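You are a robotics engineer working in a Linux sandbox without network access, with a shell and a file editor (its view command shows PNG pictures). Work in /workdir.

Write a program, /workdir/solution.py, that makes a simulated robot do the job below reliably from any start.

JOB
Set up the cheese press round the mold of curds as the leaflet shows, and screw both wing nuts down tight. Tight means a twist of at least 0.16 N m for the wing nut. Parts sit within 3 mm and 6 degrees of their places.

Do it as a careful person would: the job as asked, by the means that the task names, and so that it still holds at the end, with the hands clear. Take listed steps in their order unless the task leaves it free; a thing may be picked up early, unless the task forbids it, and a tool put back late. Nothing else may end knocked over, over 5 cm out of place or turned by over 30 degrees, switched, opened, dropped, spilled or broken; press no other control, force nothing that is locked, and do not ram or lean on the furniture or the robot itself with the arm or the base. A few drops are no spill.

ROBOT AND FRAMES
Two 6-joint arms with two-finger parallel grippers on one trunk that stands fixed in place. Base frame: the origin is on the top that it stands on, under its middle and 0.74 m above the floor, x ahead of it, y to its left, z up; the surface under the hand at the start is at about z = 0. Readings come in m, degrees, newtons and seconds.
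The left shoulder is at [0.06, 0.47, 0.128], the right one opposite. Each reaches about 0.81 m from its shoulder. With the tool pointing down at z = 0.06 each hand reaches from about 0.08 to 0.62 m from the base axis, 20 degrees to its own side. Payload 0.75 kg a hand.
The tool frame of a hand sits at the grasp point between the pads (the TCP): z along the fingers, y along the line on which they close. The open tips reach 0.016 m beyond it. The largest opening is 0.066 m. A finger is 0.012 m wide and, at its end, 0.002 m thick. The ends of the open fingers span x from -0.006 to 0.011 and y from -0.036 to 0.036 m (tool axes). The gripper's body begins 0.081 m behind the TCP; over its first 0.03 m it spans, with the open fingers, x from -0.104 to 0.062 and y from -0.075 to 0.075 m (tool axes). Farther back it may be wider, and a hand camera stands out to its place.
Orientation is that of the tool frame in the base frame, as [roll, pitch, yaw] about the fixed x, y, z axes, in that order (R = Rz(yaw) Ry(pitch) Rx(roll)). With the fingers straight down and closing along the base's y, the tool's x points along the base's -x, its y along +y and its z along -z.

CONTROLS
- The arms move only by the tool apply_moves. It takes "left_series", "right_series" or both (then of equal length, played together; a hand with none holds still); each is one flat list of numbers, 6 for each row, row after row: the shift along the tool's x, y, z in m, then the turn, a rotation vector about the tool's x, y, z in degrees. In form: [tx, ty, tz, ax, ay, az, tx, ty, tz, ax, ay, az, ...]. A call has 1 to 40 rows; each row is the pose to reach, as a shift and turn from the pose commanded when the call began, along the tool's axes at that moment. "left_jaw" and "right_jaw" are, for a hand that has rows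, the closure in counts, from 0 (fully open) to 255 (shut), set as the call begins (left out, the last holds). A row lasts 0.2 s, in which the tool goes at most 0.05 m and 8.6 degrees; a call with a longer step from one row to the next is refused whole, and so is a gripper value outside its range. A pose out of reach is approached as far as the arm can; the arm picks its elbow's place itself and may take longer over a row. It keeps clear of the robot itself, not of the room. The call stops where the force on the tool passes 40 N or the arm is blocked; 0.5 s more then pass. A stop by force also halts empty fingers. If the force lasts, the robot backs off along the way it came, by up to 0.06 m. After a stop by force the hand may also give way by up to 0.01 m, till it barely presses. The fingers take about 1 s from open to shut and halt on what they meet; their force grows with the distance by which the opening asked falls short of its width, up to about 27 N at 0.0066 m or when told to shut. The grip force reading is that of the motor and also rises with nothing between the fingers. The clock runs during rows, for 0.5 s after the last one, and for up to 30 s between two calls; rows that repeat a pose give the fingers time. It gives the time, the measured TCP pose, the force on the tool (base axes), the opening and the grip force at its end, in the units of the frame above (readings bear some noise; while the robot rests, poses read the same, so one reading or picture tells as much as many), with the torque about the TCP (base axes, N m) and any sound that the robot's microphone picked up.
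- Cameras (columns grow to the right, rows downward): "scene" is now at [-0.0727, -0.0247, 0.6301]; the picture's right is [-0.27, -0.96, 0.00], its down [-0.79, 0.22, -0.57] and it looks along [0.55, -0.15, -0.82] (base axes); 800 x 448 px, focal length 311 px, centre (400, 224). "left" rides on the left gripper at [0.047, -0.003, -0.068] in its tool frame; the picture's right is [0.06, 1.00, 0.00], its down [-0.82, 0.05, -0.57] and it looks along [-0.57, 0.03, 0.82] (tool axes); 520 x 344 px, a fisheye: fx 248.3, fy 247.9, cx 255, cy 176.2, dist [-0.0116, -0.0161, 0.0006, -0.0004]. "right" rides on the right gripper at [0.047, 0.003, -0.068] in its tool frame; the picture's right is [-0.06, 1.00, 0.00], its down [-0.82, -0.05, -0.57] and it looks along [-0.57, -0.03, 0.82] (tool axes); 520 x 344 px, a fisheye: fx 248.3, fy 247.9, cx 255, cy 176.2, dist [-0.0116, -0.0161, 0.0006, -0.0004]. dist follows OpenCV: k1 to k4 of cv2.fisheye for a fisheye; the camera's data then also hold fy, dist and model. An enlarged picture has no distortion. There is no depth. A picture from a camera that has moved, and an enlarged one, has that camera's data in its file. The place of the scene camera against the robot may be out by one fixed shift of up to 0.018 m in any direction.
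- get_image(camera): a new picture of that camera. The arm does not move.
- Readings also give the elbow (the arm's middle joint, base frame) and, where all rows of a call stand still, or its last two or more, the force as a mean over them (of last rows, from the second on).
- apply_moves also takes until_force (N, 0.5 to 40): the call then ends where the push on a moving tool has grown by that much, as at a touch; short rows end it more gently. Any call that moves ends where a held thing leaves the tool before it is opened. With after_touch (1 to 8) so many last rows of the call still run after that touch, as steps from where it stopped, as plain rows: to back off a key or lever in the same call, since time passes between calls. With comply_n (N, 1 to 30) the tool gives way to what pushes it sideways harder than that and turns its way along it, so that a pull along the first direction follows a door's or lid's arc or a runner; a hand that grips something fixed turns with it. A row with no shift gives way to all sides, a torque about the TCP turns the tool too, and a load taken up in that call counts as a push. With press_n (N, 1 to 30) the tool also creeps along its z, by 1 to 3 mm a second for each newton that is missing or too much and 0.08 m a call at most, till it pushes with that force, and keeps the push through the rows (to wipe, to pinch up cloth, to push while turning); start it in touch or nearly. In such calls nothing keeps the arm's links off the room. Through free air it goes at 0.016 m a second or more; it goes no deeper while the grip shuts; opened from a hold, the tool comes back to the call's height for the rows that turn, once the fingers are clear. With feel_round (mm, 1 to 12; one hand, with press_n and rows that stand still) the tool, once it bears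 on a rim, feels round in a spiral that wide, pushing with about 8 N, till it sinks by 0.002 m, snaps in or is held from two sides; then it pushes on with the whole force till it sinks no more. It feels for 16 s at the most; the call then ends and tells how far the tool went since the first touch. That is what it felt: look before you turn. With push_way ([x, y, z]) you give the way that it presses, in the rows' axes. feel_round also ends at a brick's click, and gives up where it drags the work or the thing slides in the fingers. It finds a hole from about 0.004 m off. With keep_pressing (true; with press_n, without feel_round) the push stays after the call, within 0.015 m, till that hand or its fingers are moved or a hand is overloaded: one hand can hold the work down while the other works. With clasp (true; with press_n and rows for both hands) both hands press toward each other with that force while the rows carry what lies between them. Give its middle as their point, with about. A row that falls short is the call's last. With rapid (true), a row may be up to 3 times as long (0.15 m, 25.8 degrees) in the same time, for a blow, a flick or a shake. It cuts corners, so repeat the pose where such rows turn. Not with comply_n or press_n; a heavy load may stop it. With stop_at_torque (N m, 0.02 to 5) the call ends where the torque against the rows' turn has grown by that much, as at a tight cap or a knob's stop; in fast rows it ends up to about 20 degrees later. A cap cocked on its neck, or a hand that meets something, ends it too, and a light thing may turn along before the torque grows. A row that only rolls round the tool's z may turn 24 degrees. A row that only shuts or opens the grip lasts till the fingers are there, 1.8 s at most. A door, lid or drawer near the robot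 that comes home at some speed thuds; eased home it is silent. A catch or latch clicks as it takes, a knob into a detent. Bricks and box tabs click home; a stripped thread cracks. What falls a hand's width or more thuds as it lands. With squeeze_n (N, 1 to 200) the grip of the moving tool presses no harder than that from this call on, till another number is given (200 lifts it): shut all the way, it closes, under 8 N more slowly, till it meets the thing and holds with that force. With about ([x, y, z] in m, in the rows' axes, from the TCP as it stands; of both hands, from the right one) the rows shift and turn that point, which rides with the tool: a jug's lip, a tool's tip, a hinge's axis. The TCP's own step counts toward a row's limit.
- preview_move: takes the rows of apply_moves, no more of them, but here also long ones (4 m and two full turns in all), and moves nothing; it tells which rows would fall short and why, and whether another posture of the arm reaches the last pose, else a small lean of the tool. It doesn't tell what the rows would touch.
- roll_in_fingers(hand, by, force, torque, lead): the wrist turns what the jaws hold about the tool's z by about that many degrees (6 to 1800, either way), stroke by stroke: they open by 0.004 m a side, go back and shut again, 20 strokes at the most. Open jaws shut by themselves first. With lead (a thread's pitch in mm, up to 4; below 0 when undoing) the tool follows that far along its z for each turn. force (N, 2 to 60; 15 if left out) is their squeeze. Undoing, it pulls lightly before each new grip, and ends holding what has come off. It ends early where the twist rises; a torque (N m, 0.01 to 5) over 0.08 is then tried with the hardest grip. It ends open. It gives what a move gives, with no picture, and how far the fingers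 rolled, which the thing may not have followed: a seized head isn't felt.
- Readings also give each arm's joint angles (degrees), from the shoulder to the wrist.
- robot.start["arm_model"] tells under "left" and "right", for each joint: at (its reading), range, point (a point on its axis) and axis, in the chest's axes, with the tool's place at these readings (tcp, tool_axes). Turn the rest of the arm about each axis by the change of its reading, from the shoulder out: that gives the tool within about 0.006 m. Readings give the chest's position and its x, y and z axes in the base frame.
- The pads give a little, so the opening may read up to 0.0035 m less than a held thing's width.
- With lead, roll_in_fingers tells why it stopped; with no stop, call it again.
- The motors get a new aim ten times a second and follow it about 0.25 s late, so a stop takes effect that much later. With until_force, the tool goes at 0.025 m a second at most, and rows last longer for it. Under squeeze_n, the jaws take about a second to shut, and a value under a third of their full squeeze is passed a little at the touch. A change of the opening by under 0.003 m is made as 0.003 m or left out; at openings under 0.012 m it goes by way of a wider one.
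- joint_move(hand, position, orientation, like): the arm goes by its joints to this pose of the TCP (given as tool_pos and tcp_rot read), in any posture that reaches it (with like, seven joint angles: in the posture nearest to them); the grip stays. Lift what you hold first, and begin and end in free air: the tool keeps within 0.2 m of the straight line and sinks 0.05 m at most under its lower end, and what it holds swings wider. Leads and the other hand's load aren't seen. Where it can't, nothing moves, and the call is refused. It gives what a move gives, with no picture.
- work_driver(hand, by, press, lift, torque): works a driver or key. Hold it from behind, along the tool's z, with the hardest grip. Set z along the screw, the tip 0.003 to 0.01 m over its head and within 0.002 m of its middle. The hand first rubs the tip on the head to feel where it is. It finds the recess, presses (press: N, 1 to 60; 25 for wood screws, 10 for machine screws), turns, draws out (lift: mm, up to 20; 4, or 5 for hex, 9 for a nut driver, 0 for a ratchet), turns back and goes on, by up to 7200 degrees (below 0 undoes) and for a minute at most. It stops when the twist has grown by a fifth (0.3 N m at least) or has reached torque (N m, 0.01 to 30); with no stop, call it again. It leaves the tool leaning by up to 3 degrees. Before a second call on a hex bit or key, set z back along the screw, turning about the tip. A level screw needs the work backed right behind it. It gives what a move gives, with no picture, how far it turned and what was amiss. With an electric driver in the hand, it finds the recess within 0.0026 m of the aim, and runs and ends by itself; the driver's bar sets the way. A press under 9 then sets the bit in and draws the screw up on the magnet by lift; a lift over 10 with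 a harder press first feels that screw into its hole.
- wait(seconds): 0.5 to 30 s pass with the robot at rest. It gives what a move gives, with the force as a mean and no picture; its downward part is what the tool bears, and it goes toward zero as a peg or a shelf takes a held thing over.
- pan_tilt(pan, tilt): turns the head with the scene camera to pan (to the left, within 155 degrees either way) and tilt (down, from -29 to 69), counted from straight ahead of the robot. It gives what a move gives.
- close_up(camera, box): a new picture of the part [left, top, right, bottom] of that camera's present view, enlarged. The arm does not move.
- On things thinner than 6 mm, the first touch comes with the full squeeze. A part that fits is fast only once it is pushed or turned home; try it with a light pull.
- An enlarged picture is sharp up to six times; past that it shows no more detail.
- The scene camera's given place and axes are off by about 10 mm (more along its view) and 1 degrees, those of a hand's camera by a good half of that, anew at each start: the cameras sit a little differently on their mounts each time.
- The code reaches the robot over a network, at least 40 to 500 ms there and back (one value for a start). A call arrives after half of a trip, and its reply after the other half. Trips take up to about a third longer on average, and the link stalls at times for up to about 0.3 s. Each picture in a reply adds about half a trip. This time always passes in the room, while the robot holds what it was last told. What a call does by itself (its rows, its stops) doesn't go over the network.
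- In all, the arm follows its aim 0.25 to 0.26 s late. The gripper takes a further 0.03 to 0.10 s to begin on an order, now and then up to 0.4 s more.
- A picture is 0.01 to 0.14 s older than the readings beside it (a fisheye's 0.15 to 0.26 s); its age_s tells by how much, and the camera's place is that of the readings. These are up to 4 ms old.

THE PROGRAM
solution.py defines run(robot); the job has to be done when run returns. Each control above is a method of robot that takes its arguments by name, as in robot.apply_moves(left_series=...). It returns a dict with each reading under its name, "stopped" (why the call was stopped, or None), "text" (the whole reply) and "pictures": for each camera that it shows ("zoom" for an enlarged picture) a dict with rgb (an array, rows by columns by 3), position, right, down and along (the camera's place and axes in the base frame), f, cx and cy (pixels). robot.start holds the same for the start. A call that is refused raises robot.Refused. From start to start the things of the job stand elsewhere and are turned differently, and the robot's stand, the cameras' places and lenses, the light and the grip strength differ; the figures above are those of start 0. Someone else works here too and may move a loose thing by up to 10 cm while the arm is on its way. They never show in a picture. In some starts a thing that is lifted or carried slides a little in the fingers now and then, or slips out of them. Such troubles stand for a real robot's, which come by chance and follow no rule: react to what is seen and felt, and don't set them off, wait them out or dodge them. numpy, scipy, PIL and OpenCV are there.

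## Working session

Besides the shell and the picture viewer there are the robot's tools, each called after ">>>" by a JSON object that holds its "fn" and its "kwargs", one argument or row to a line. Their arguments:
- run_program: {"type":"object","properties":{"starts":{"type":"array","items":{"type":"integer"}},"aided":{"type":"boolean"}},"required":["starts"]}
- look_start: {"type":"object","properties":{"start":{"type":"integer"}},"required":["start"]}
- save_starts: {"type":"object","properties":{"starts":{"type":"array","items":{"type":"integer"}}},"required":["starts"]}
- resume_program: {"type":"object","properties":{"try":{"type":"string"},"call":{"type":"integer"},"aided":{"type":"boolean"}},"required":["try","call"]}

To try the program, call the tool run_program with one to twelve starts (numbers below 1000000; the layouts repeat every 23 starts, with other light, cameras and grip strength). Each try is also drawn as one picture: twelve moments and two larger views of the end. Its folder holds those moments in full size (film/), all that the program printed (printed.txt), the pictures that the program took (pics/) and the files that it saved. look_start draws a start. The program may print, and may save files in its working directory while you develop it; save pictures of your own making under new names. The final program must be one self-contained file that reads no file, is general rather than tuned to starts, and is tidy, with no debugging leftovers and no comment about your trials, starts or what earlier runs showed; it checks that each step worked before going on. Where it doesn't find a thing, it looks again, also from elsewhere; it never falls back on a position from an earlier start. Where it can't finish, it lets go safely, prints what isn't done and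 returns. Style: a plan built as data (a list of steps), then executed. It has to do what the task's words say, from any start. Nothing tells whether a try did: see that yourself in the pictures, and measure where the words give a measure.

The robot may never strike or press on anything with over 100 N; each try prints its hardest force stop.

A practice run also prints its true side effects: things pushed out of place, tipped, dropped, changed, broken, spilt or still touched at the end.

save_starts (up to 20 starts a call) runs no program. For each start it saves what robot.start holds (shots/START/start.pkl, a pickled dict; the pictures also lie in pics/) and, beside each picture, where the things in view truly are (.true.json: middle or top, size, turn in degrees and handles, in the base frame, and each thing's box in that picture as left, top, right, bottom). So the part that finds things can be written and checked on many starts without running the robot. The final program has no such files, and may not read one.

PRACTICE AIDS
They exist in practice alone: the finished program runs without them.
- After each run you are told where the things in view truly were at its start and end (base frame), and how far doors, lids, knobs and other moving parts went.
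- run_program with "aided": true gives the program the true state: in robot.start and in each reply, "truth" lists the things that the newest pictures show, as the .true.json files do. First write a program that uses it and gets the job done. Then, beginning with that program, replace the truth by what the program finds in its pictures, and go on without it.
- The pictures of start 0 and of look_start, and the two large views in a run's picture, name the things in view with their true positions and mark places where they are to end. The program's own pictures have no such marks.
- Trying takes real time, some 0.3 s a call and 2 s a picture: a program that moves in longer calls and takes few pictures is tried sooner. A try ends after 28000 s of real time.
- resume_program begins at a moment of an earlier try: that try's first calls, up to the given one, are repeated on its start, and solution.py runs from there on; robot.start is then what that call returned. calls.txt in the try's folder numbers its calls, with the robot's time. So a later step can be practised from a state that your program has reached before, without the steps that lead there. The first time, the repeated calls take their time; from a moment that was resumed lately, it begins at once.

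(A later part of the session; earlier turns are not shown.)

```bash
cd /workdir; cat src/i_handle.py src/k_plan.py
```

```text
# ---------------------------------------------------------------- choosing grips

STANDOFF = 0.04
STEEPEST = 60 * DEG

# A place has: the poses in which a part may rest there, the rise above them from which it comes down, the
# height of the mouth of its guide, how much higher or lower it may come to rest, and whether it screws on.
Place = collections.namedtuple('Place', 'poses rise mouth give threaded', defaults=(0.025, 0.0, 0.0, False))
Move = collections.namedtuple('Move', 'cost arm grip body goal place')


def strain(arm, tools, rise):
    """The cost of tool poses that are come to from a rise above: it grows with the lean and near the limits."""
    leeway = np.minimum(arm.leeway(arm.solve(tools)), arm.leeway(arm.solve(shift(z=rise) @ tools)))
    lean = np.arccos(np.clip(-tools[..., 2, 2], -1, 1))
    cost = (lean / (40 * DEG)) ** 2 + np.maximum(1 - leeway / (20 * DEG), 0) ** 2
    return np.where((leeway > 5 * DEG) & (lean < STEEPEST), cost, np.inf)


def crowding(bench, arm, grip, body, tools, rise):
    """The cost of having the open hand near other things than a body, at tool poses and on the way down to them."""
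    floors = [TABLE, *(board for board in bench.boards if board.solids is BOARD.solids)]
    obstacles = [thing for thing in bench.obstacles(body) if thing not in floors]
    balls = hand_balls(grip.opening)
    balls[:, 3] += 4 * MM * (balls[:, 3] > 0)
    q = arm.solve(shift(z=np.array([0, 0.1, 0.3, 0.6, 1]) * rise)[:, None] @ tools)
    below, beside = clearance(arm, q[0], balls, floors) + grip.sink, clearance(arm, q, balls, obstacles).min(0)
    cost = np.exp(-below / (1.5 * MM)) + 4 * np.exp(-beside / (4 * MM))
    return np.where((below > 0.8 * MM) & (beside > 1.5 * MM), cost, np.inf)


def add_crowding(bench, arm, grip, body, poses, rise, strains):
    """The whole cost of a grip on a part in those of some poses that may be the best; the others cost endlessly much."""
    costs, order = np.full(len(poses), np.inf), np.argsort(strains)[:np.isfinite(strains).sum()]
    for batch in np.array_split(order, 1 + len(order) // 40):
        if strains[batch[0]] + 0.2 > costs.min():
            break
        costs[batch] = strains[batch] + crowding(bench, arm, grip, body, poses[batch] @ grip.T, rise)
    return costs


def best_move(bench, grips, body, place):
    """The arm and the grip that best take a part to one of the poses of a place, or None."""
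    if not len(place.poses):
        return None
    ends = [(body.T @ np.array(kind_of(body).symmetries), STANDOFF), (np.array(place.poses), place.rise)]
    options, best = [], Move(np.inf, *[None] * 5)
    for grip, arm in itertools.product(grips, bench.arms):
        if all((poses[:, 2] @ grip.T[:, 2]).min() < -np.cos(STEEPEST) for poses, _ in ends):
            a, b = (strain(arm, poses @ grip.T, rise) for poses, rise in ends)
            options.append((grip.cost + a.min() + b.min(), arm, grip, a, b))
    for least, arm, grip, a, b in sorted(options, key=lambda option: option[0]):
        if least + 0.4 >= best.cost:
            break
        a = add_crowding(bench, arm, grip, body, *ends[0], a)
        if grip.cost + a.min() + b.min() + 0.2 >= best.cost:
            continue
        b = add_crowding(bench, arm, grip, body, *ends[1], b)
        starts, stops = (np.nan_to_num(arm.solve(poses @ grip.T)) for poses, _ in ends)
        total = (grip.cost + a[:, None] + b + 0.1 * np.linalg.norm(starts[:, None] - stops, axis=-1)
                 + 0.03 * np.linalg.norm(starts - arm.q, axis=-1)[:, None])
        i, j = np.unravel_index(total.argmin(), total.shape)
        if total[i, j] < best.cost:
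            best = Move(total[i, j], arm, grip, body.at(ends[0][0][i]), ends[1][0][j], place)
    return best if best.arm else None


# ---------------------------------------------------------------- taking and putting

def check_load(bench, arm):
    """Measures how the load sits in the fingers."""
    tool, others, body = arm.T, bench.things(), arm.carried()[0]
    view = arm.look(surroundings(body, 0.015))
    support, body = best_fit(body, view, np.array(kind_of(body).play), others, tool)
    if support < 0.35:
        raise Setback('the part is not seen in the fingers')
    arm.load = body.at(inverse(tool) @ body.T)


def check_unmoved(bench, arm, body, guess):
    """Makes sure that a part still lies where it was measured."""
    view, others = arm.look(surroundings(body, 0.01)), bench.things(guess)
    seen = fitted(body, [view], [2, 2, 1, 3, 3, 3], (3, 2, 1), others)
    if edge_support(seen, view, others) < 0.35 or np.linalg.norm(seen.centre - body.centre) > 3 * MM:
        raise Setback('the part has been moved')


def level_with(arm):
    """A test that tool poses keep the load within a small tilt of how it is now."""
    up = arm.T[2, :3]
    return lambda tools: tools[..., 2, :3] @ up > np.cos(14 * DEG)


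def lift(bench, arm):
    """Raises the load straight up till it is free of whatever guides it."""
    load, around = arm.carried()[0], np.concatenate([thing.skin(0.01) for thing in bench.things()])
    free = (rise for rise in np.arange(STANDOFF, 0.16, 0.01) if load.distance(around - rise * UP).min() > 7 * MM)
    slide(arm, shift(z=next(free, STANDOFF)) @ arm.T, 6 * MM)


def take(bench, move, guess):
    """Grips a part that has been measured and lifts it."""
    arm, grip, body = move.arm, move.grip, move.body
    tool, tips = body.T @ grip.T, np.array([[0, 0, TIP]])
    bench.park(*(other for other in bench.arms if other is not arm))
    arm.set_gap(grip.opening)
    bench.travel(arm, arm.solve(shift(z=STANDOFF) @ tool))
    for height, tolerance in ((STANDOFF, 2 * MM), (0, 1.2 * MM)):
        align(arm, shift(z=height) @ tool, tips, tolerance)
        check_unmoved(bench, arm, body, guess)
    if grip.sink:
        slide(arm, shift(z=-grip.sink) @ tool, free=False)
    arm.set_gap(0)
    bench.forget(guess)
    arm.load = body.at(inverse(arm.T) @ body.T)
    arm.move = move
    lift(bench, arm)
    if abs(arm.gap - grip.width + 1.5 * MM) > 4.5 * MM:
        raise Setback('the fingers missed the part')
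    check_load(bench, arm)


def press_on(arm, start, way, goal):
    """Moves up or down (way is 1 or -1) over a tool pose till the tool is at the height goal or is held back."""
    target = shift(z=arm.T[2, 3] - start[2, 3]) @ start
    while way * (goal - arm.T[2, 3]) > 0.5 * MM:
        lag = way * (target[2, 3] - arm.T[2, 3])
        if lag > 9 * MM or (lag > 4 * MM and -way * arm.force[2] > 8):
            return False
        target = shift(z=way * 3 * MM) @ target
        stopped = arm.send(arm.solve(np.array([target] * 2)), free=False)
        if stopped:
            raise Setback(f'the {arm.side} arm was stopped: {stopped}')
    return True


def lower(arm, start, level):
    """Lowers the load till it rests on something or is at a level. Returns how far above that it is."""
    press_on(arm, start, -1, arm.T[2, 3] - arm.carried()[0].T[2, 3] + level)
    return arm.carried()[0].T[2, 3] - level


def start_thread(arm):
    """Turns the nut in the fingers onto its rod and tries it with a light pull."""
    before = arm.q
    arm.send(arm.solve(shift(z=-1.5 * MM) @ arm.T)[None], free=False)
    arm.roll(200 * DEG, 12 * DEG, stop_at_torque=0.15)
    if not press_on(arm, arm.T, 1, arm.T[2, 3] + 3.5 * MM):
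        return True
    slide(arm, shift(z=10 * MM) @ arm.T)
    arm.roll(before[5] - arm.q[5])
    return False


def let_go(arm, rise):
    """Opens the fingers and lifts the hand clear. Returns the part where it was left."""
    arm.send(arm.q[None], free=False)
    body = arm.carried()[0]
    arm.set_gap(arm.move.grip.opening)
    arm.load = None
    slide(arm, shift(z=max(rise, STANDOFF)) @ arm.T)
    return body


def insert(bench, move):
    """Carries the load over its goal and lowers it there."""
    arm, place = move.arm, move.place

    def tool(height):
        return shift(z=height) @ move.goal @ inverse(arm.load.T)

    brimful = arm.load.solids is MOLD.solids
    bench.travel(arm, arm.solve(tool(place.rise)), 0.012, level_with(arm) if brimful else None)
    for attempt in range(6):
        align(arm, tool(place.rise), arm.load.leads, 2.5 * MM)
        check_load(bench, arm)
        start = shift(*bench.chance.normal(0, 0.25 * MM * attempt, 2)) @ tool(place.mouth + 4 * MM)
        align(arm, start, arm.load.leads, 0.8 * MM)
        left = lower(arm, start, move.goal[2, 3] - place.give) - 2 * place.give
        if left < max(place.mouth / 2, 4 * MM) and (not place.threaded or start_thread(arm)):
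            return
    raise Setback('the part does not go into its place')


# ---------------------------------------------------------------- mounting a part

SPOTS = [(0.14, 0.0)] + [(x, y * side) for side in (-1, 1) for x, y in (
    (0.14, 0.04), (0.14, 0.08), (0.15, 0.13), (0.27, 0.27), (0.38, 0.3), (0.3, 0.37), (0.37, 0.41))]


def seat(bench, step):
    """The place where a step's part is to rest."""
    base = bench.mounted[step.base] if step.base else BOARD.at(bench.press)
    threaded = step.kind == 'nut'
    level = ROD_TOP if threaded else base.T[2, 3] + step.rest
    middle = base.T if step.rod is None else bench.press @ shift(y=step.rod * ROD_SIDE)
    mouth = base.T[2, 3] + step.mouth if step.rod is None else ROD_TOP
    highest = max(base.skin(0.02)[:, 2].max(), mouth)
    poses = shift(*middle[:2, 3], level) @ turn('z', heading(bench.press) + np.pi / 2) @ np.array(
        TWO_WAYS if step.kind == 'bar' else ROUND)
    if threaded:
        wrist = bench.arms[step.rod < 0].solve(poses @ KINDS['nut'].grips[0].T)[:, 5]
        poses = poses[np.abs(wrist + 90 * DEG) < 45 * DEG]
    return Place(poses, highest - level + 0.015, mouth - level, step.give, threaded)


def upright(kind, body):
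    """The body in that of its like poses which has its top most nearly up."""
    return body.at(max((body.T @ T for T in kind.symmetries), key=lambda T: round(T[2, 2], 6)))


def seated(body, place):
    """Whether an upright body rests in a place."""
    misses = np.array([body.at(T).leads for T in place.poses]) - body.leads
    return (tilt(body.T) < 4.5 * DEG and np.abs(misses[0, :, 2].mean()) < place.give + 2.5 * MM
            and np.linalg.norm(misses[..., :2], axis=-1).max(-1).min() < 2.2 * MM)


def serves(arm, T):
    """Whether an arm reaches a pose from straight above."""
    return np.isfinite(strain(arm, T @ np.array(turns([180], 90)), STANDOFF).min())


def rests(bench, body, attitudes, spots):
    """Poses in which a part may be laid down at those of some spots that are level and free."""
    others = [STAND, *(thing for thing in bench.things(body) if thing.solids is not BOARD.solids)]
    size, poses = np.linalg.norm(body.half), []
    laid = [T @ shift(*-body.middle) for T in attitudes]
    laid = [shift(z=-body.at(T).skin(2 * MM)[:, 2].min()) @ T for T in laid]
    for spot in np.array(spots):
        levels = {bench.level(spot + (size + 8 * MM) * T[:2, 0]) for T in turns([0], 45)}
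        middle = np.array([*spot, max(levels)])
        if len(levels) == 1 and min(other.distance(middle[None], 0.2)[0] for other in others) > size + 0.01:
            poses += [shift(*middle) @ T for T in laid]
    return np.array(poses).reshape(-1, 4, 4)


def easily_stood_up(bench, body, poses):
    """Those of some lying poses from which a hand can well take a part at half a right angle."""
    costs = np.full(len(poses), np.inf)
    halfway = [grip for grip in kind_of(body).turning if abs(grip.T[2, 2] + np.cos(45 * DEG)) < 0.01 and not grip.sink]
    for arm, grip in itertools.product(bench.arms, halfway):
        for tools in (poses @ grip.T, poses @ turn('z', np.pi) @ grip.T):
            cost = grip.cost + strain(arm, tools, STANDOFF)
            better = cost < costs
            if better.any():
                cost[better] += crowding(bench, arm, grip, body, tools[better], STANDOFF)
                costs = np.minimum(costs, cost)
    return poses[costs < costs.min(initial=9) + 0.8]


def next_move(bench, body, place):
    """The move that brings a part to its place, or else stands it up within reach of that, or lays it better."""
    kind, grips = kind_of(body), kind_of(body).turning or kind_of(body).grips
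    arms = [arm for arm in bench.arms if serves(arm, shift(z=0.01) @ place.poses[0])] or bench.arms
    handy = [spot for spot in SPOTS if any(serves(arm, shift(*spot)) for arm in arms)]
    move = best_move(bench, kind.grips, body, place)
    move = move or best_move(bench, grips, body, Place(rests(bench, body, turns([0], 15), handy)))
    if kind.turning and (not move or (move.place is not place and move.cost > 6)):
        lying = easily_stood_up(bench, body, rests(bench, body, turns([90], 15), SPOTS))
        move = best_move(bench, grips, body, Place(lying)) or move
    if not move:
        bench.mistaken.append(body)
        raise Setback('no grip is free')
    return move


def mount(bench, step):
    """Puts one part in its place."""
    kind, place = KINDS[step.kind], seat(bench, step)
    for _ in range(6):
        if not bench.loose[step.kind]:
            raise Setback('the part is not seen')
        guess = bench.loose[step.kind][0]
        body = upright(kind, bench.inspect(kind, guess))
        bench.forget(guess)
        if seated(body, place):
            level = body.T[2, 3] if place.give else place.poses[0, 2, 3]
            bench.mounted[step.name] = body.at(shift(*body.T[:2, 3], level) @ turn('z', heading(body.T)))
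            return
        bench.loose[step.kind].insert(0, body)
        move = next_move(bench, body, place)
        take(bench, move, body)
        insert(bench, move)
        bench.loose[step.kind].insert(0, let_go(move.arm, move.place.rise))


def put_back(bench, arm):
    """Sets the load down where it was taken from."""
    def tool(height):
        return shift(z=height) @ arm.move.body.T @ inverse(arm.load.T)

    lift(bench, arm)
    bench.travel(arm, arm.solve(tool(STANDOFF)), 0.012, level_with(arm) if arm.load.solids is MOLD.solids else None)
    align(arm, tool(STANDOFF), arm.load.leads, 2 * MM)
    lower(arm, tool(STANDOFF), arm.move.body.T[2, 3] - 5 * MM)
    let_go(arm, STANDOFF)


def clear_hands(bench):
    """Sets down what the hands hold and raises them well above everything."""
    for arm in bench.arms:
        if arm.load and arm.gap > 1 * MM:
            put_back(bench, arm)
        arm.load = None
        raised = (shift(z=rise) @ arm.T for rise in np.arange(0.2 - arm.T[2, 3], 0.01, -0.02))
        T = next((T for T in raised if arm.leeway(arm.solve(T)) > 2 * DEG), None)
        if T is not None:
            slide(arm, T)


# ---------------------------------------------------------------- screwing the nuts down

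PITCH = 1.25 * MM
HUB = pinches(shift(z=10 * MM), 18, [6], [0], (38,))[0]


def over_hub(arm, nut):
    """The tool pose on a nut's hub, across its wings, from which the wrist has half a turn to go."""
    tools = nut.T @ np.array(TWO_WAYS) @ HUB.T
    return tools[np.abs(arm.solve(tools)[:, 5] + 90 * DEG).argmin()]


def find_nut(bench, arm, name):
    """Measures where a nut on its rod stands under the open hand, and how it is turned."""
    nut = bench.mounted[name]
    view = arm.look(surroundings(nut, 0.015))
    support, seen = best_fit(nut, view, np.array([1.5, 1.5, 0.5, 0.2, 0.2, 14]), bench.things(nut), nut.T)
    if support < 0.4:
        raise Setback(f'the {name} is not seen on its rod')
    bench.mounted[name] = nut.at(shift(*seen.T[:2, 3], nut.T[2, 3]) @ turn('z', heading(seen.T)))


def half_turn(bench, arm, name, torque, step):
    """Takes a nut by its hub and turns it by half a turn, or till it resists with a torque. Returns the turn."""
    arm.roll(arm.solve(over_hub(arm, bench.mounted[name]))[5] - arm.q[5])
    find_nut(bench, arm, name)
    tool = over_hub(arm, bench.mounted[name])
    arm.roll(arm.solve(tool)[5] - arm.q[5]) if abs(arm.solve(tool)[5] - arm.q[5]) > 15 * DEG else None
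    align(arm, tool, np.array([[0, 0, TIP]]), 1.0 * MM)
    arm.set_gap(0)
    if abs(arm.gap - HUB.width + 1.5 * MM) > 3 * MM:
        arm.set_gap(HUB.opening)
        raise Setback(f'the fingers missed the {name}')
    before = arm.q[5]
    arm.roll(min(np.pi, 170 * DEG - before), step, stop_at_torque=torque)
    turned, twist = arm.q[5] - before, arm.twist
    arm.send(arm.q[None], free=False)
    arm.set_gap(HUB.opening)
    nut = bench.mounted[name]
    bench.mounted[name] = nut.at(nut.T @ shift(z=-PITCH * turned / (2 * np.pi)) @ turn('z', -turned))
    return turned, twist


def reach_nut(bench, arm, name):
    """Brings the open hand down round a nut on its rod."""
    bench.park(*(other for other in bench.arms if other is not arm))
    arm.set_gap(HUB.opening)
    bench.travel(arm, arm.solve(shift(z=STANDOFF) @ over_hub(arm, bench.mounted[name])))
    find_nut(bench, arm, name)
    align(arm, shift(z=25 * MM) @ arm.T @ inverse(arm.T) @ over_hub(arm, bench.mounted[name]), np.array([[0, 0, TIP]]), 2 * MM)
    slide(arm, over_hub(arm, bench.mounted[name]))


Mount = collections.namedtuple('Mount', 'name kind base rest mouth rod give', defaults=(None, None, 0.0))
PLAN = [
    Mount('drip pan', 'pan', None, SLAB[2], SLAB[2] + 14 * MM),
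    Mount('mold', 'mold', 'drip pan', 4 * MM, 10 * MM),
    Mount('follower', 'follower', 'mold', 52 * MM, 85 * MM, give=10 * MM),
    Mount('pusher', 'pusher', 'follower', 10 * MM, 32 * MM),
    Mount('cross bar', 'bar', 'pusher', 50 * MM, rod=0),
    Mount('right collar', 'collar', 'cross bar', 20 * MM, rod=-1),
    Mount('left collar', 'collar', 'cross bar', 20 * MM, rod=1),
    Mount('right wing nut', 'nut', 'right collar', None, rod=-1, give=5 * MM),
    Mount('left wing nut', 'nut', 'left collar', None, rod=1, give=5 * MM),
]
```

```bash
cd /workdir; cat src/a_math.py src/b_view.py src/c_shape.py src/c_things.py src/c_zkinds.py
```

```text
"""Sets up the cheese press as its leaflet shows and screws both wing nuts tight.

The joint readings are some degrees off, so the arms and the cameras are first calibrated on the
press itself. Each part is then found in the pictures, stood upright if it lies, measured in the
fingers, lowered onto its place and checked there. Lengths are in metres, angles in radians, and a
pose is a 4 x 4 matrix in the base frame.
"""
import collections
import copy
import itertools

import cv2
import numpy as np
from scipy.optimize import least_squares
from scipy.sparse.csgraph import dijkstra
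from scipy.spatial import ConvexHull
from scipy.spatial.transform import Rotation

MM = 1e-3
DEG = np.pi / 180
UNITS = np.array([MM] * 3 + [DEG] * 3)
UP = np.array([0.0, 0.0, 1.0])


class Setback(Exception):
    """An attempt did not work; the step may be tried again."""


# ---------------------------------------------------------------- poses

def unit(v):
    v = np.asarray(v, float)
    return v / (np.linalg.norm(v, axis=-1, keepdims=True) + 1e-12)


def pose(rotation=np.eye(3), position=(0, 0, 0)):
    rotation, position = np.asarray(rotation, float), np.asarray(position, float)
    T = np.zeros(np.broadcast_shapes(rotation.shape[:-2], position.shape[:-1]) + (4, 4))
    T[..., :3, :3], T[..., :3, 3], T[..., 3, 3] = rotation, position, 1
    return T


def shift(x=0.0, y=0.0, z=0.0):
    return pose(position=np.stack(np.broadcast_arrays(x, y, z), -1))


def turn(axis, angle):
    """The pose turned about 'x', 'y' or 'z'; the angle may be an array."""
    i, j = {'x': (1, 2), 'y': (2, 0), 'z': (0, 1)}[axis]
    T = np.tile(np.eye(4), np.shape(angle) + (1, 1))
    T[..., i, i] = T[..., j, j] = np.cos(angle)
    T[..., j, i], T[..., i, j] = np.sin(angle), -np.sin(angle)
    return T


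def inverse(T):
    return np.linalg.inv(T)


def carry(T, points):
    """Points, given in the frame of a pose (or of each of several), in the frame around it."""
    return np.asarray(points) @ np.swapaxes(T[..., :3, :3], -1, -2) + (
        T[:3, 3] if T.ndim == 2 else T[..., None, :3, 3])


def nudged(T, step):
    """The pose shifted by step[:3] and turned about its own origin by step[3:]."""
    return pose(cv2.Rodrigues(np.array(step[3:], float))[0] @ T[:3, :3], T[:3, 3] + step[:3])


def difference(T, origin):
    """The step that nudges origin to T."""
    spin = Rotation.from_matrix(T[..., :3, :3] @ origin[:3, :3].T).as_rotvec()
    return np.concatenate([T[..., :3, 3] - origin[:3, 3], spin], -1)


def facing(position, z, x):
    """The pose whose z axis is z and whose x axis is as near to x as it can be."""
    z = unit(z)
    y = unit(np.cross(z, x))
    return pose(np.stack([np.cross(y, z), y, z], -1), position)


def heading(T):
    return np.arctan2(T[1, 0], T[0, 0])


def tilt(T):
    return np.arccos(np.clip(T[2, 2], -1, 1))


def wrapped(angle, period=2 * np.pi):
    return (angle + period / 2) % period - period / 2


# ---------------------------------------------------------------- pictures

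def sample(image, pixels):
    """The image's interpolated values at an array of (column, row) places."""
    flat = pixels.reshape(-1, 2).astype(np.float32)
    padded = np.concatenate([flat, np.zeros((1024 - len(flat) % 1024, 2), np.float32)])
    values = cv2.remap(image, padded.reshape(-1, 1024, 2), None, cv2.INTER_LINEAR,
                       borderMode=cv2.BORDER_REPLICATE)
    return values.reshape((-1,) + image.shape[2:])[:len(flat)].reshape(pixels.shape[:-1] + image.shape[2:])


def blurred(image, sigma):
    return cv2.GaussianBlur(image, (0, 0), sigma)


def peak(before, at, after):
    """Where the parabola through three neighbouring values has its top."""
    return np.clip(0.5 * (before - after) / np.minimum(before - 2 * at + after, -1e-9), -1, 1)


def camera_pose(picture):
    axes = np.array([picture['right'], picture['down'], picture['along']], float).T
    return pose(Rotation.from_matrix(axes).as_matrix(), picture['position'])


def framed(pixels, low, high, least):
    """A box round the pixels, of some least size, within the corners low and high."""
    pixels = np.clip(pixels, low, high)
    half = np.maximum(np.ptp(pixels, axis=0), least) / 2
    middle = np.clip((pixels.min(0) + pixels.max(0)) / 2, low + half, high - half)
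    return np.round([*(middle - half), *(middle + half)]).astype(int).tolist()


class View:
    """An undistorted picture with the pose of its camera and the bodies that screen its view."""

    def __init__(self, picture, T, screens=()):
        self.T, self.screens = T, screens
        self.f = float(picture['f'])
        self.centre = np.array([picture['cx'], picture['cy']], float) - 0.5
        self.rgb = blurred(np.asarray(picture['rgb'], np.float32), 0.7)
        self.size = np.array(self.rgb.shape[1::-1])

    @property
    def eye(self):
        return self.T[:3, 3]

    def project(self, points, T=None):
        T = self.T if T is None else T
        local = (points - T[:3, 3]) @ T[:3, :3]
        return local[..., :2] / np.maximum(local[..., 2:], 1e-3) * self.f + self.centre

    def rays(self, pixels, T=None):
        T = self.T if T is None else T
        flat = (pixels - self.centre) / self.f
        return np.concatenate([flat, np.ones_like(flat[..., :1])], -1) @ T[:3, :3].T

    def on_level(self, pixels, z, T=None):
        """Where the pixels' rays meet the level z."""
        T = self.T if T is None else T
        rays = self.rays(pixels, T)
        return T[:3, 3] + rays * (z - T[2, 3]) / np.minimum(rays[..., 2:], -1e-3)

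    def shows(self, points, border=2):
        pixels = self.project(points)
        return np.all((pixels > border) & (pixels < self.size - 1 - border), -1)

    def scale(self, point):
        """Pixels to the metre at a point."""
        return self.f / max((point - self.eye) @ self.T[:3, 2], 1e-3)

    def from_above(self, T, xs, ys):
        """The picture spread out on the x-y plane of a pose, x along its rows."""
        grid = np.stack(np.broadcast_arrays(xs[:, None], ys, 0.0), -1)
        points = carry(T, grid)
        return sample(self.rgb, self.project(points)) * self.shows(points)[..., None]

    def across(self, points, tangents):
        """The pixels of points on lines, and the lines' normals in the picture."""
        pixels = self.project(points)
        along = unit(self.project(points + 0.1 * MM * tangents) - pixels)
        return pixels, np.stack([along[..., 1], -along[..., 0]], -1)

    def edges(self, points, tangents, reach):
        """The best edge within reach (pixels) of each point: its pixel, its normal and its contrast."""
        pixels, normals = self.across(points, tangents)
        steps = np.arange(-np.ceil(reach) - 1.5, np.ceil(reach) + 1.6, 0.5)
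        sideways = normals[:, None, None, ::-1] * [1, -1] * np.arange(-2, 3)[:, None]
        strips = pixels[:, None, None] + normals[:, None, None] * steps[:, None, None] + sideways
        shades = sample(self.rgb, strips)
        slopes = (shades[:, 2:] - shades[:, :-2]) / (shades.mean((1, 2, 3), keepdims=True) + 30)
        steps = steps[1:-1]
        contrast = np.linalg.norm(slopes.mean(2), axis=-1) - 0.5 * np.linalg.norm(slopes.std(2), axis=-1)
        crest = np.zeros_like(contrast, bool)
        crest[:, 1:-1] = (contrast[:, 1:-1] >= contrast[:, :-2]) & (contrast[:, 1:-1] > contrast[:, 2:])
        merit = crest * np.sqrt(np.maximum(contrast, 0)) * np.exp(-0.7 * (steps / reach) ** 2)
        i, k = np.arange(len(points)), np.clip(merit.argmax(1), 1, len(steps) - 2)
        offsets = steps[k] + 0.5 * peak(contrast[i, k - 1], contrast[i, k], contrast[i, k + 1])
        return pixels + normals * offsets[:, None], normals, contrast[i, k] * crest[i, k]


# ---------------------------------------------------------------- shapes

def outside(a, b):
    """The signed distance from a solid, given those from two square-meeting bounds of it."""
    return np.hypot(np.maximum(a, 0), np.maximum(b, 0)) + np.minimum(np.maximum(a, b), 0)


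def line(a, b, spacing):
    """Points along a line, and their tangents."""
    a, b = np.asarray(a, float), np.asarray(b, float)
    count = max(1, int(np.linalg.norm(b - a) / spacing))
    return a + (b - a) * (np.arange(count)[:, None] + 0.5) / count, np.tile(unit(b - a), (count, 1))


def joined(pieces):
    return tuple(np.concatenate(column) for column in zip(*pieces))


class Tube:
    """An upright cylinder, with a bore if inner is not zero."""

    def __init__(self, inner, outer, bottom, top, at=(0, 0)):
        self.inner, self.outer, self.bottom, self.top = inner, outer, bottom, top
        self.at = np.array([*at, 0.0])

    def distance(self, points):
        radius = np.hypot(points[..., 0] - self.at[0], points[..., 1] - self.at[1])
        sideways = np.maximum(radius - self.outer, self.inner - radius if self.inner else -np.inf)
        return outside(sideways, np.maximum(self.bottom - points[..., 2], points[..., 2] - self.top))

    def circle(self, radius, z, spacing):
        angles = np.linspace(0, 2 * np.pi, max(12, int(2 * np.pi * radius / spacing)), endpoint=False)
        spokes = np.stack([np.cos(angles), np.sin(angles), 0 * angles], -1)
        return self.at + radius * spokes + z * UP, np.cross(UP, spokes)

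    def outline(self, eye, spacing):
        pieces = [self.circle(radius, z, spacing)
                  for radius in (self.inner, self.outer) if radius for z in (self.bottom, self.top)]
        toward = (eye - self.at) * [1, 1, 0]
        cosine = self.outer / max(np.linalg.norm(toward), 1e-9)
        for side in (-1, 1) if cosine < 1 else ():
            spoke = cosine * unit(toward) + side * np.sqrt(1 - cosine ** 2) * np.cross(UP, unit(toward))
            foot = self.at + self.outer * spoke
            pieces.append(line(foot + self.bottom * UP, foot + self.top * UP, spacing))
        return joined(pieces)

    def skin(self, spacing):
        levels = np.linspace(self.bottom, self.top, 2 + int((self.top - self.bottom) / spacing))
        return np.concatenate([self.circle(self.outer, z, spacing)[0] for z in levels])


class Hull:
    """The convex solid round some corners, grown by a radius that rounds its edges."""

    def __init__(self, corners, rounding=0.0):
        hull = ConvexHull(corners)
        self.rounding, self.planes = rounding, np.unique(hull.equations.round(7), axis=0)
        self.edges = [(hull.points[np.delete(hull.simplices[i], k)], hull.equations[[i, j], :3])
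                      for i, others in enumerate(hull.neighbors) for k, j in enumerate(others)
                      if i < j and hull.equations[i, :3] @ hull.equations[j, :3] < 0.98]

    def distance(self, points):
        heights = points @ self.planes[:, :3].T + self.planes[:, 3]
        if self.rounding:
            return np.linalg.norm(np.maximum(heights, 0), axis=-1) + np.minimum(heights.max(-1), 0) - self.rounding
        return heights.max(-1)

    def outline(self, eye, spacing):
        pieces = []
        for ends, normals in self.edges:
            fronts = normals @ (eye - ends[0]) > 0
            if fronts[0] != fronts[1] or (fronts[0] and not self.rounding):
                aside = unit(np.cross(ends[1] - ends[0], eye - ends[0]))
                pieces.append(line(*(ends + self.rounding * aside * np.sign(aside @ normals.sum(0))), spacing))
        return joined(pieces)

    def skin(self, spacing):
        grown = [ends + self.rounding * normals.sum(0) for ends, normals in self.edges]
        return np.concatenate([line(*ends, spacing)[0] for ends in grown] + [np.unique(np.vstack(grown), axis=0)])


def corners(xs, ys, zs):
    return list(itertools.product(xs, ys, zs))


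def block(length, width, bottom, top, rounding=0.0):
    xs, ys = np.outer([length / 2 - rounding, width / 2 - rounding], [-1, 1])
    return Hull(corners(xs, ys, (bottom + rounding, top - rounding)), rounding)


class Body:
    """Solids at a pose. Marks are solids that add edges but no bulk, such as holes."""

    def __init__(self, solids, marks=()):
        self.solids, self.marks, self.T = solids, marks, np.eye(4)
        self.rims = [solid.skin(0.01) for solid in solids]
        skin = np.concatenate(self.rims)
        self.middle, self.half = (skin.max(0) + skin.min(0)) / 2, np.ptp(skin, axis=0) / 2

    def at(self, T):
        moved = copy.copy(self)
        moved.T = T
        return moved

    @property
    def centre(self):
        return carry(self.T, self.middle)

    @property
    def leads(self):
        """The points that have to hit their marks when the body is put in its place."""
        return carry(self.T, [mark.at for mark in self.marks] or [np.zeros(3)])

    def distance(self, points, exact_within=0.05):
        local = (points - self.T[:3, 3]) @ self.T[:3, :3]
        distance = (np.abs(local - self.middle) - self.half).max(-1)
        near = distance < exact_within
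        if near.any():
            distance[near] = np.min([solid.distance(local[near]) for solid in self.solids], 0)
        return distance

    def skin(self, spacing):
        return carry(self.T, np.concatenate([solid.skin(spacing) for solid in self.solids]))

    def outline(self, eye, spacing, others=()):
        """Points and tangents of the edges that can be seen from the eye."""
        local_eye = carry(inverse(self.T), eye)
        points, tangents = joined([s.outline(local_eye, spacing) for s in (*self.solids, *self.marks)])
        points, tangents = carry(self.T, points), tangents @ self.T[:3, :3].T
        seen = ~hidden(points, eye, [self], -0.15 * MM)
        seen[seen] = ~hidden(points[seen], eye, others, 0.0)
        return points[seen], tangents[seen]


def hidden(points, eye, bodies, margin):
    """Which of the points have one of the bodies between themselves and the eye."""
    rays, length = unit(eye - points), np.linalg.norm(eye - points, axis=-1)
    gone, blocked = np.full(len(points), 0.4 * MM), np.zeros(len(points), bool)
    active = np.arange(len(points) if len(bodies) else 0)
    for step in range(40):
        if not len(active):
            break
        ahead = points[active] + rays[active] * gone[active, None]
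        room = np.min([body.distance(ahead, 5 * MM) for body in bodies], 0)
        blocked[active] = room < margin
        gone[active] += np.maximum(room, 0.6 * MM + 0.03 * MM * step)
        active = active[~blocked[active] & (gone[active] < length[active])]
    return blocked


def surroundings(body, margin):
    """The corners of a box round a body."""
    return carry(body.T, body.middle + np.array(corners(*[(-1, 1)] * 3)) * (body.half + margin))


# ---------------------------------------------------------------- the press, the room and the gripper

SLAB = np.array([0.16, 0.25, 0.033])
ROD_SIDE, ROD_TOP = 0.1, 0.191
PRESS = Body([block(SLAB[0], SLAB[1], 0.003, SLAB[2], 0.003)]
             + [Tube(0, radius, bottom, top, (0, y)) for y in (-ROD_SIDE, ROD_SIDE)
                for radius, bottom, top in ((0.0039, SLAB[2], ROD_TOP - 2 * MM), (0.003, ROD_TOP - 2 * MM, ROD_TOP))])
LEAFLET = Body([Hull(corners((0.24, 0.42), (-0.3, 0.3), [0]) + corners((0.39, 0.42), (-0.3, 0.3), [0.27]))])
BOARD_TOP = 0.01
BOARD = Body([block(0.33, 0.28, 0, BOARD_TOP, 0.002)])
PEGS = Body([Tube(0, 0.004, BOARD_TOP, 0.018, (-0.115, y)) for y in (0.03, 0.09)])
TABLE = Body([block(3, 3, -0.1, 0)])
STAND = Body([Tube(0, 0.045, 0, 0.7)] + [Tube(0, 0.1, 0, 0.06, (0.06, y)) for y in (-0.47, 0.47)])

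OPENING, TIP = 0.066, 0.016
FINGER = np.array(corners((-0.006, 0.007), (0, 0.002), [TIP]) + corners((-0.012, 0.036), (0.002, 0.03), [-0.062]))
PALM = np.array([[x, y, -0.1, 0.022] for x in (-0.012, 0.016) for y in np.linspace(-0.056, 0.056, 5)]
                + [[0.05, 0, -0.078, 0.02], [-0.088, 0, -0.113, 0.029], [-0.055, 0, -0.125, 0.03],
                   [0, 0, -0.145, 0.045], [0, 0, -0.2, 0.05]])


def fingers(gap):
    """The two fingers in the tool's frame."""
    return Body([Hull((FINGER + [0, gap / 2, 0]) * [1, side, 1]) for side in (-1, 1)])


# ---------------------------------------------------------------- the parts, each with its origin under its middle

def millimetres(*sizes):
    return np.array(sizes) * MM


WING = millimetres((7.5, 2.4), (20, 8.4), (21, 10.5), (20.7, 19.5), (19.2, 22.2), (16, 22.8), (13.4, 21.2), (7.8, 12.2))
PAN = Body([Tube(*millimetres(*ring)) for ring in ((66.8, 69.8, 0, 21.7), (0, 68, 0, 3.5), (50.8, 53, 3, 6.3), (53, 54.5, 3, 10))])
MOLD = Body([Tube(*millimetres(47.5, 50, 1, 85)), Tube(*millimetres(0, 47.5, 0, 50))])
FOLLOWER = Body([Tube(*millimetres(0, 46, 1.5, 10)), Tube(*millimetres(0, 12.5, 10, 31.5))])
PUSHER = Body([Tube(*millimetres(13.5, 21, 0, 23)), Tube(*millimetres(0, 21, 23, 49.5))])
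BAR = Body([block(*millimetres(240, 36, 0, 20))],
           [Tube(*millimetres(0, 5, 20, 20), (x, 0)) for x in (-ROD_SIDE, ROD_SIDE)])
COLLAR = Body([Tube(*millimetres(4.5, 11, 0.3, 13.7))])
NUT = Body([Tube(*millimetres(4.3, 9, 0.2, 12.8))]
           + [Hull([(side * x, y, z) for x, z in WING for y in millimetres(-1.8, 1.8)]) for side in (-1, 1)])


def turns(tilts, yaw_step, spins=(0,), yaw_range=360):
    """Turns of a part: spun about its axis, tilted, then turned about the upright; in degrees."""
    return [turn('z', yaw * DEG) @ turn('x', tilted * DEG) @ turn('z', spin * DEG)
            for tilted in tilts for yaw in range(0, yaw_range, yaw_step) for spin in spins]


def pinches(place, width, depths, leans, slacks=(14,)):
    """Grips about a pose on a part, closing along its y and leaning about it; in mm and degrees.

    The depth is how far the finger tips reach beyond that pose, the slack how much wider they open.
    """
    return [Grip(place @ turn('y', np.pi + lean * DEG) @ shift(z=depth * MM - TIP), width * MM,
                 (width + slack) * MM, (depths[0] - depth) / 10 + (slacks[0] - slack) / 10)
            for depth in depths for lean in leans for slack in slacks]


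def wall_pinches(radius, top, width, depth):
    return [grip for side in (-1, 1)
            for grip in pinches(shift(*millimetres(0, side * radius, top - depth + 7)), width, [7], range(-20, 21, 5))]


def scoops(roll):
    """Grips on the wings of a nut that lies rolled onto one of them: the finger tips go right down to the table."""
    grips = []
    for side, lean in itertools.product((-90, 90), np.arange(-52.5, 53, 7.5)):
        depth = (7.5 - 6.5 * abs(np.sin(lean * DEG))) / np.cos(lean * DEG)
        grips += pinches(WING_TIPS @ turn('z', roll * DEG), 41, [depth], [side + lean], (14, 8))
    return [grip._replace(cost=grip.cost + 0.3, sink=2 * MM) for grip in grips]


# A kind of part has: its shape and number, its tint, the turns in which it usually or seldom lies, the
# turns that leave it alike, how far it may shift in the fingers, and grips to mount it and to turn it over.
Kind = collections.namedtuple('Kind', 'shape count tint usual odd symmetries play grips turning')
Grip = collections.namedtuple('Grip', 'T width opening cost sink', defaults=(0.0,))
UPRIGHT, ROUND, TWO_WAYS = [np.eye(4)], turns([0], 10), turns([0], 180)
SOME_LEAN, ANY_LEAN = np.arange(-30, 31, 7.5), np.arange(-180, 180, 7.5)
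WING_TIPS = shift(z=15 * MM) @ turn('z', np.pi / 2)
PLAY = (3, 0.7, 3, 3, 8, 3)
KINDS = {
    'pan': Kind(PAN, 1, 'plain', UPRIGHT, [], ROUND, (1.5, 0.4, 2, 0.4, 0.6, 3), wall_pinches(68.3, 22, 3, 15), []),
    'mold': Kind(MOLD, 1, 'plain', UPRIGHT, [], ROUND, PLAY, wall_pinches(48.75, 85, 3, 24), []),
    'follower': Kind(FOLLOWER, 1, 'yellow', UPRIGHT, [], ROUND, PLAY, pinches(shift(z=23 * MM), 25, [8], SOME_LEAN), []),
    'pusher': Kind(PUSHER, 1, 'wood', UPRIGHT + turns([90], 15), [turn('x', np.pi)], ROUND, PLAY,
                   pinches(shift(z=32 * MM), 42, [12], SOME_LEAN, (16, 10)),
                   pinches(shift(z=28 * MM), 42, [10], ANY_LEAN, (16, 10))),
    'bar': Kind(BAR, 1, 'brown', turns([0], 4, yaw_range=180), [], TWO_WAYS, PLAY,
                pinches(shift(z=10 * MM), 36, [6, 4], range(-25, 26, 5), (16, 10)), []),
    'collar': Kind(COLLAR, 2, 'black', UPRIGHT + turns([45], 30) + turns([90], 30, yaw_range=180), turns([25, 65], 30),
                   ROUND + [shift(z=14 * MM) @ T for T in turns([180], 10)], PLAY,
                   pinches(shift(z=7 * MM), 22, [5, 3, 1], SOME_LEAN, (14, 8)),
                   pinches(shift(z=7 * MM), 22, [5, 3, 1], ANY_LEAN, (14, 8))),
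    'nut': Kind(NUT, 2, 'yellow', turns([0], 20, yaw_range=180) + turns([90, 135], 20),
                turns([25, 65, 115, 160], 20) + turns([90], 20, (-20, 20)), TWO_WAYS, (3, 1, 3, 9, 9, 9),
                pinches(WING_TIPS, 42, [7, 5], [0], (14, 8)),
                pinches(WING_TIPS, 42, [7, 5, 3], ANY_LEAN, (14, 8)) + scoops(-20) + scoops(20)
                + [grip for side in (-1, 1) for grip in pinches(
                    shift(z=6.5 * MM) @ turn('x', side * np.pi / 2), 13, [6, 4], (-20, -10, 0, 10, 20, 160, 170, 180, 190, 200), (10, 6))]),
}


def kind_of(body):
    return next(kind for kind in KINDS.values() if kind.shape.solids is body.solids)
```

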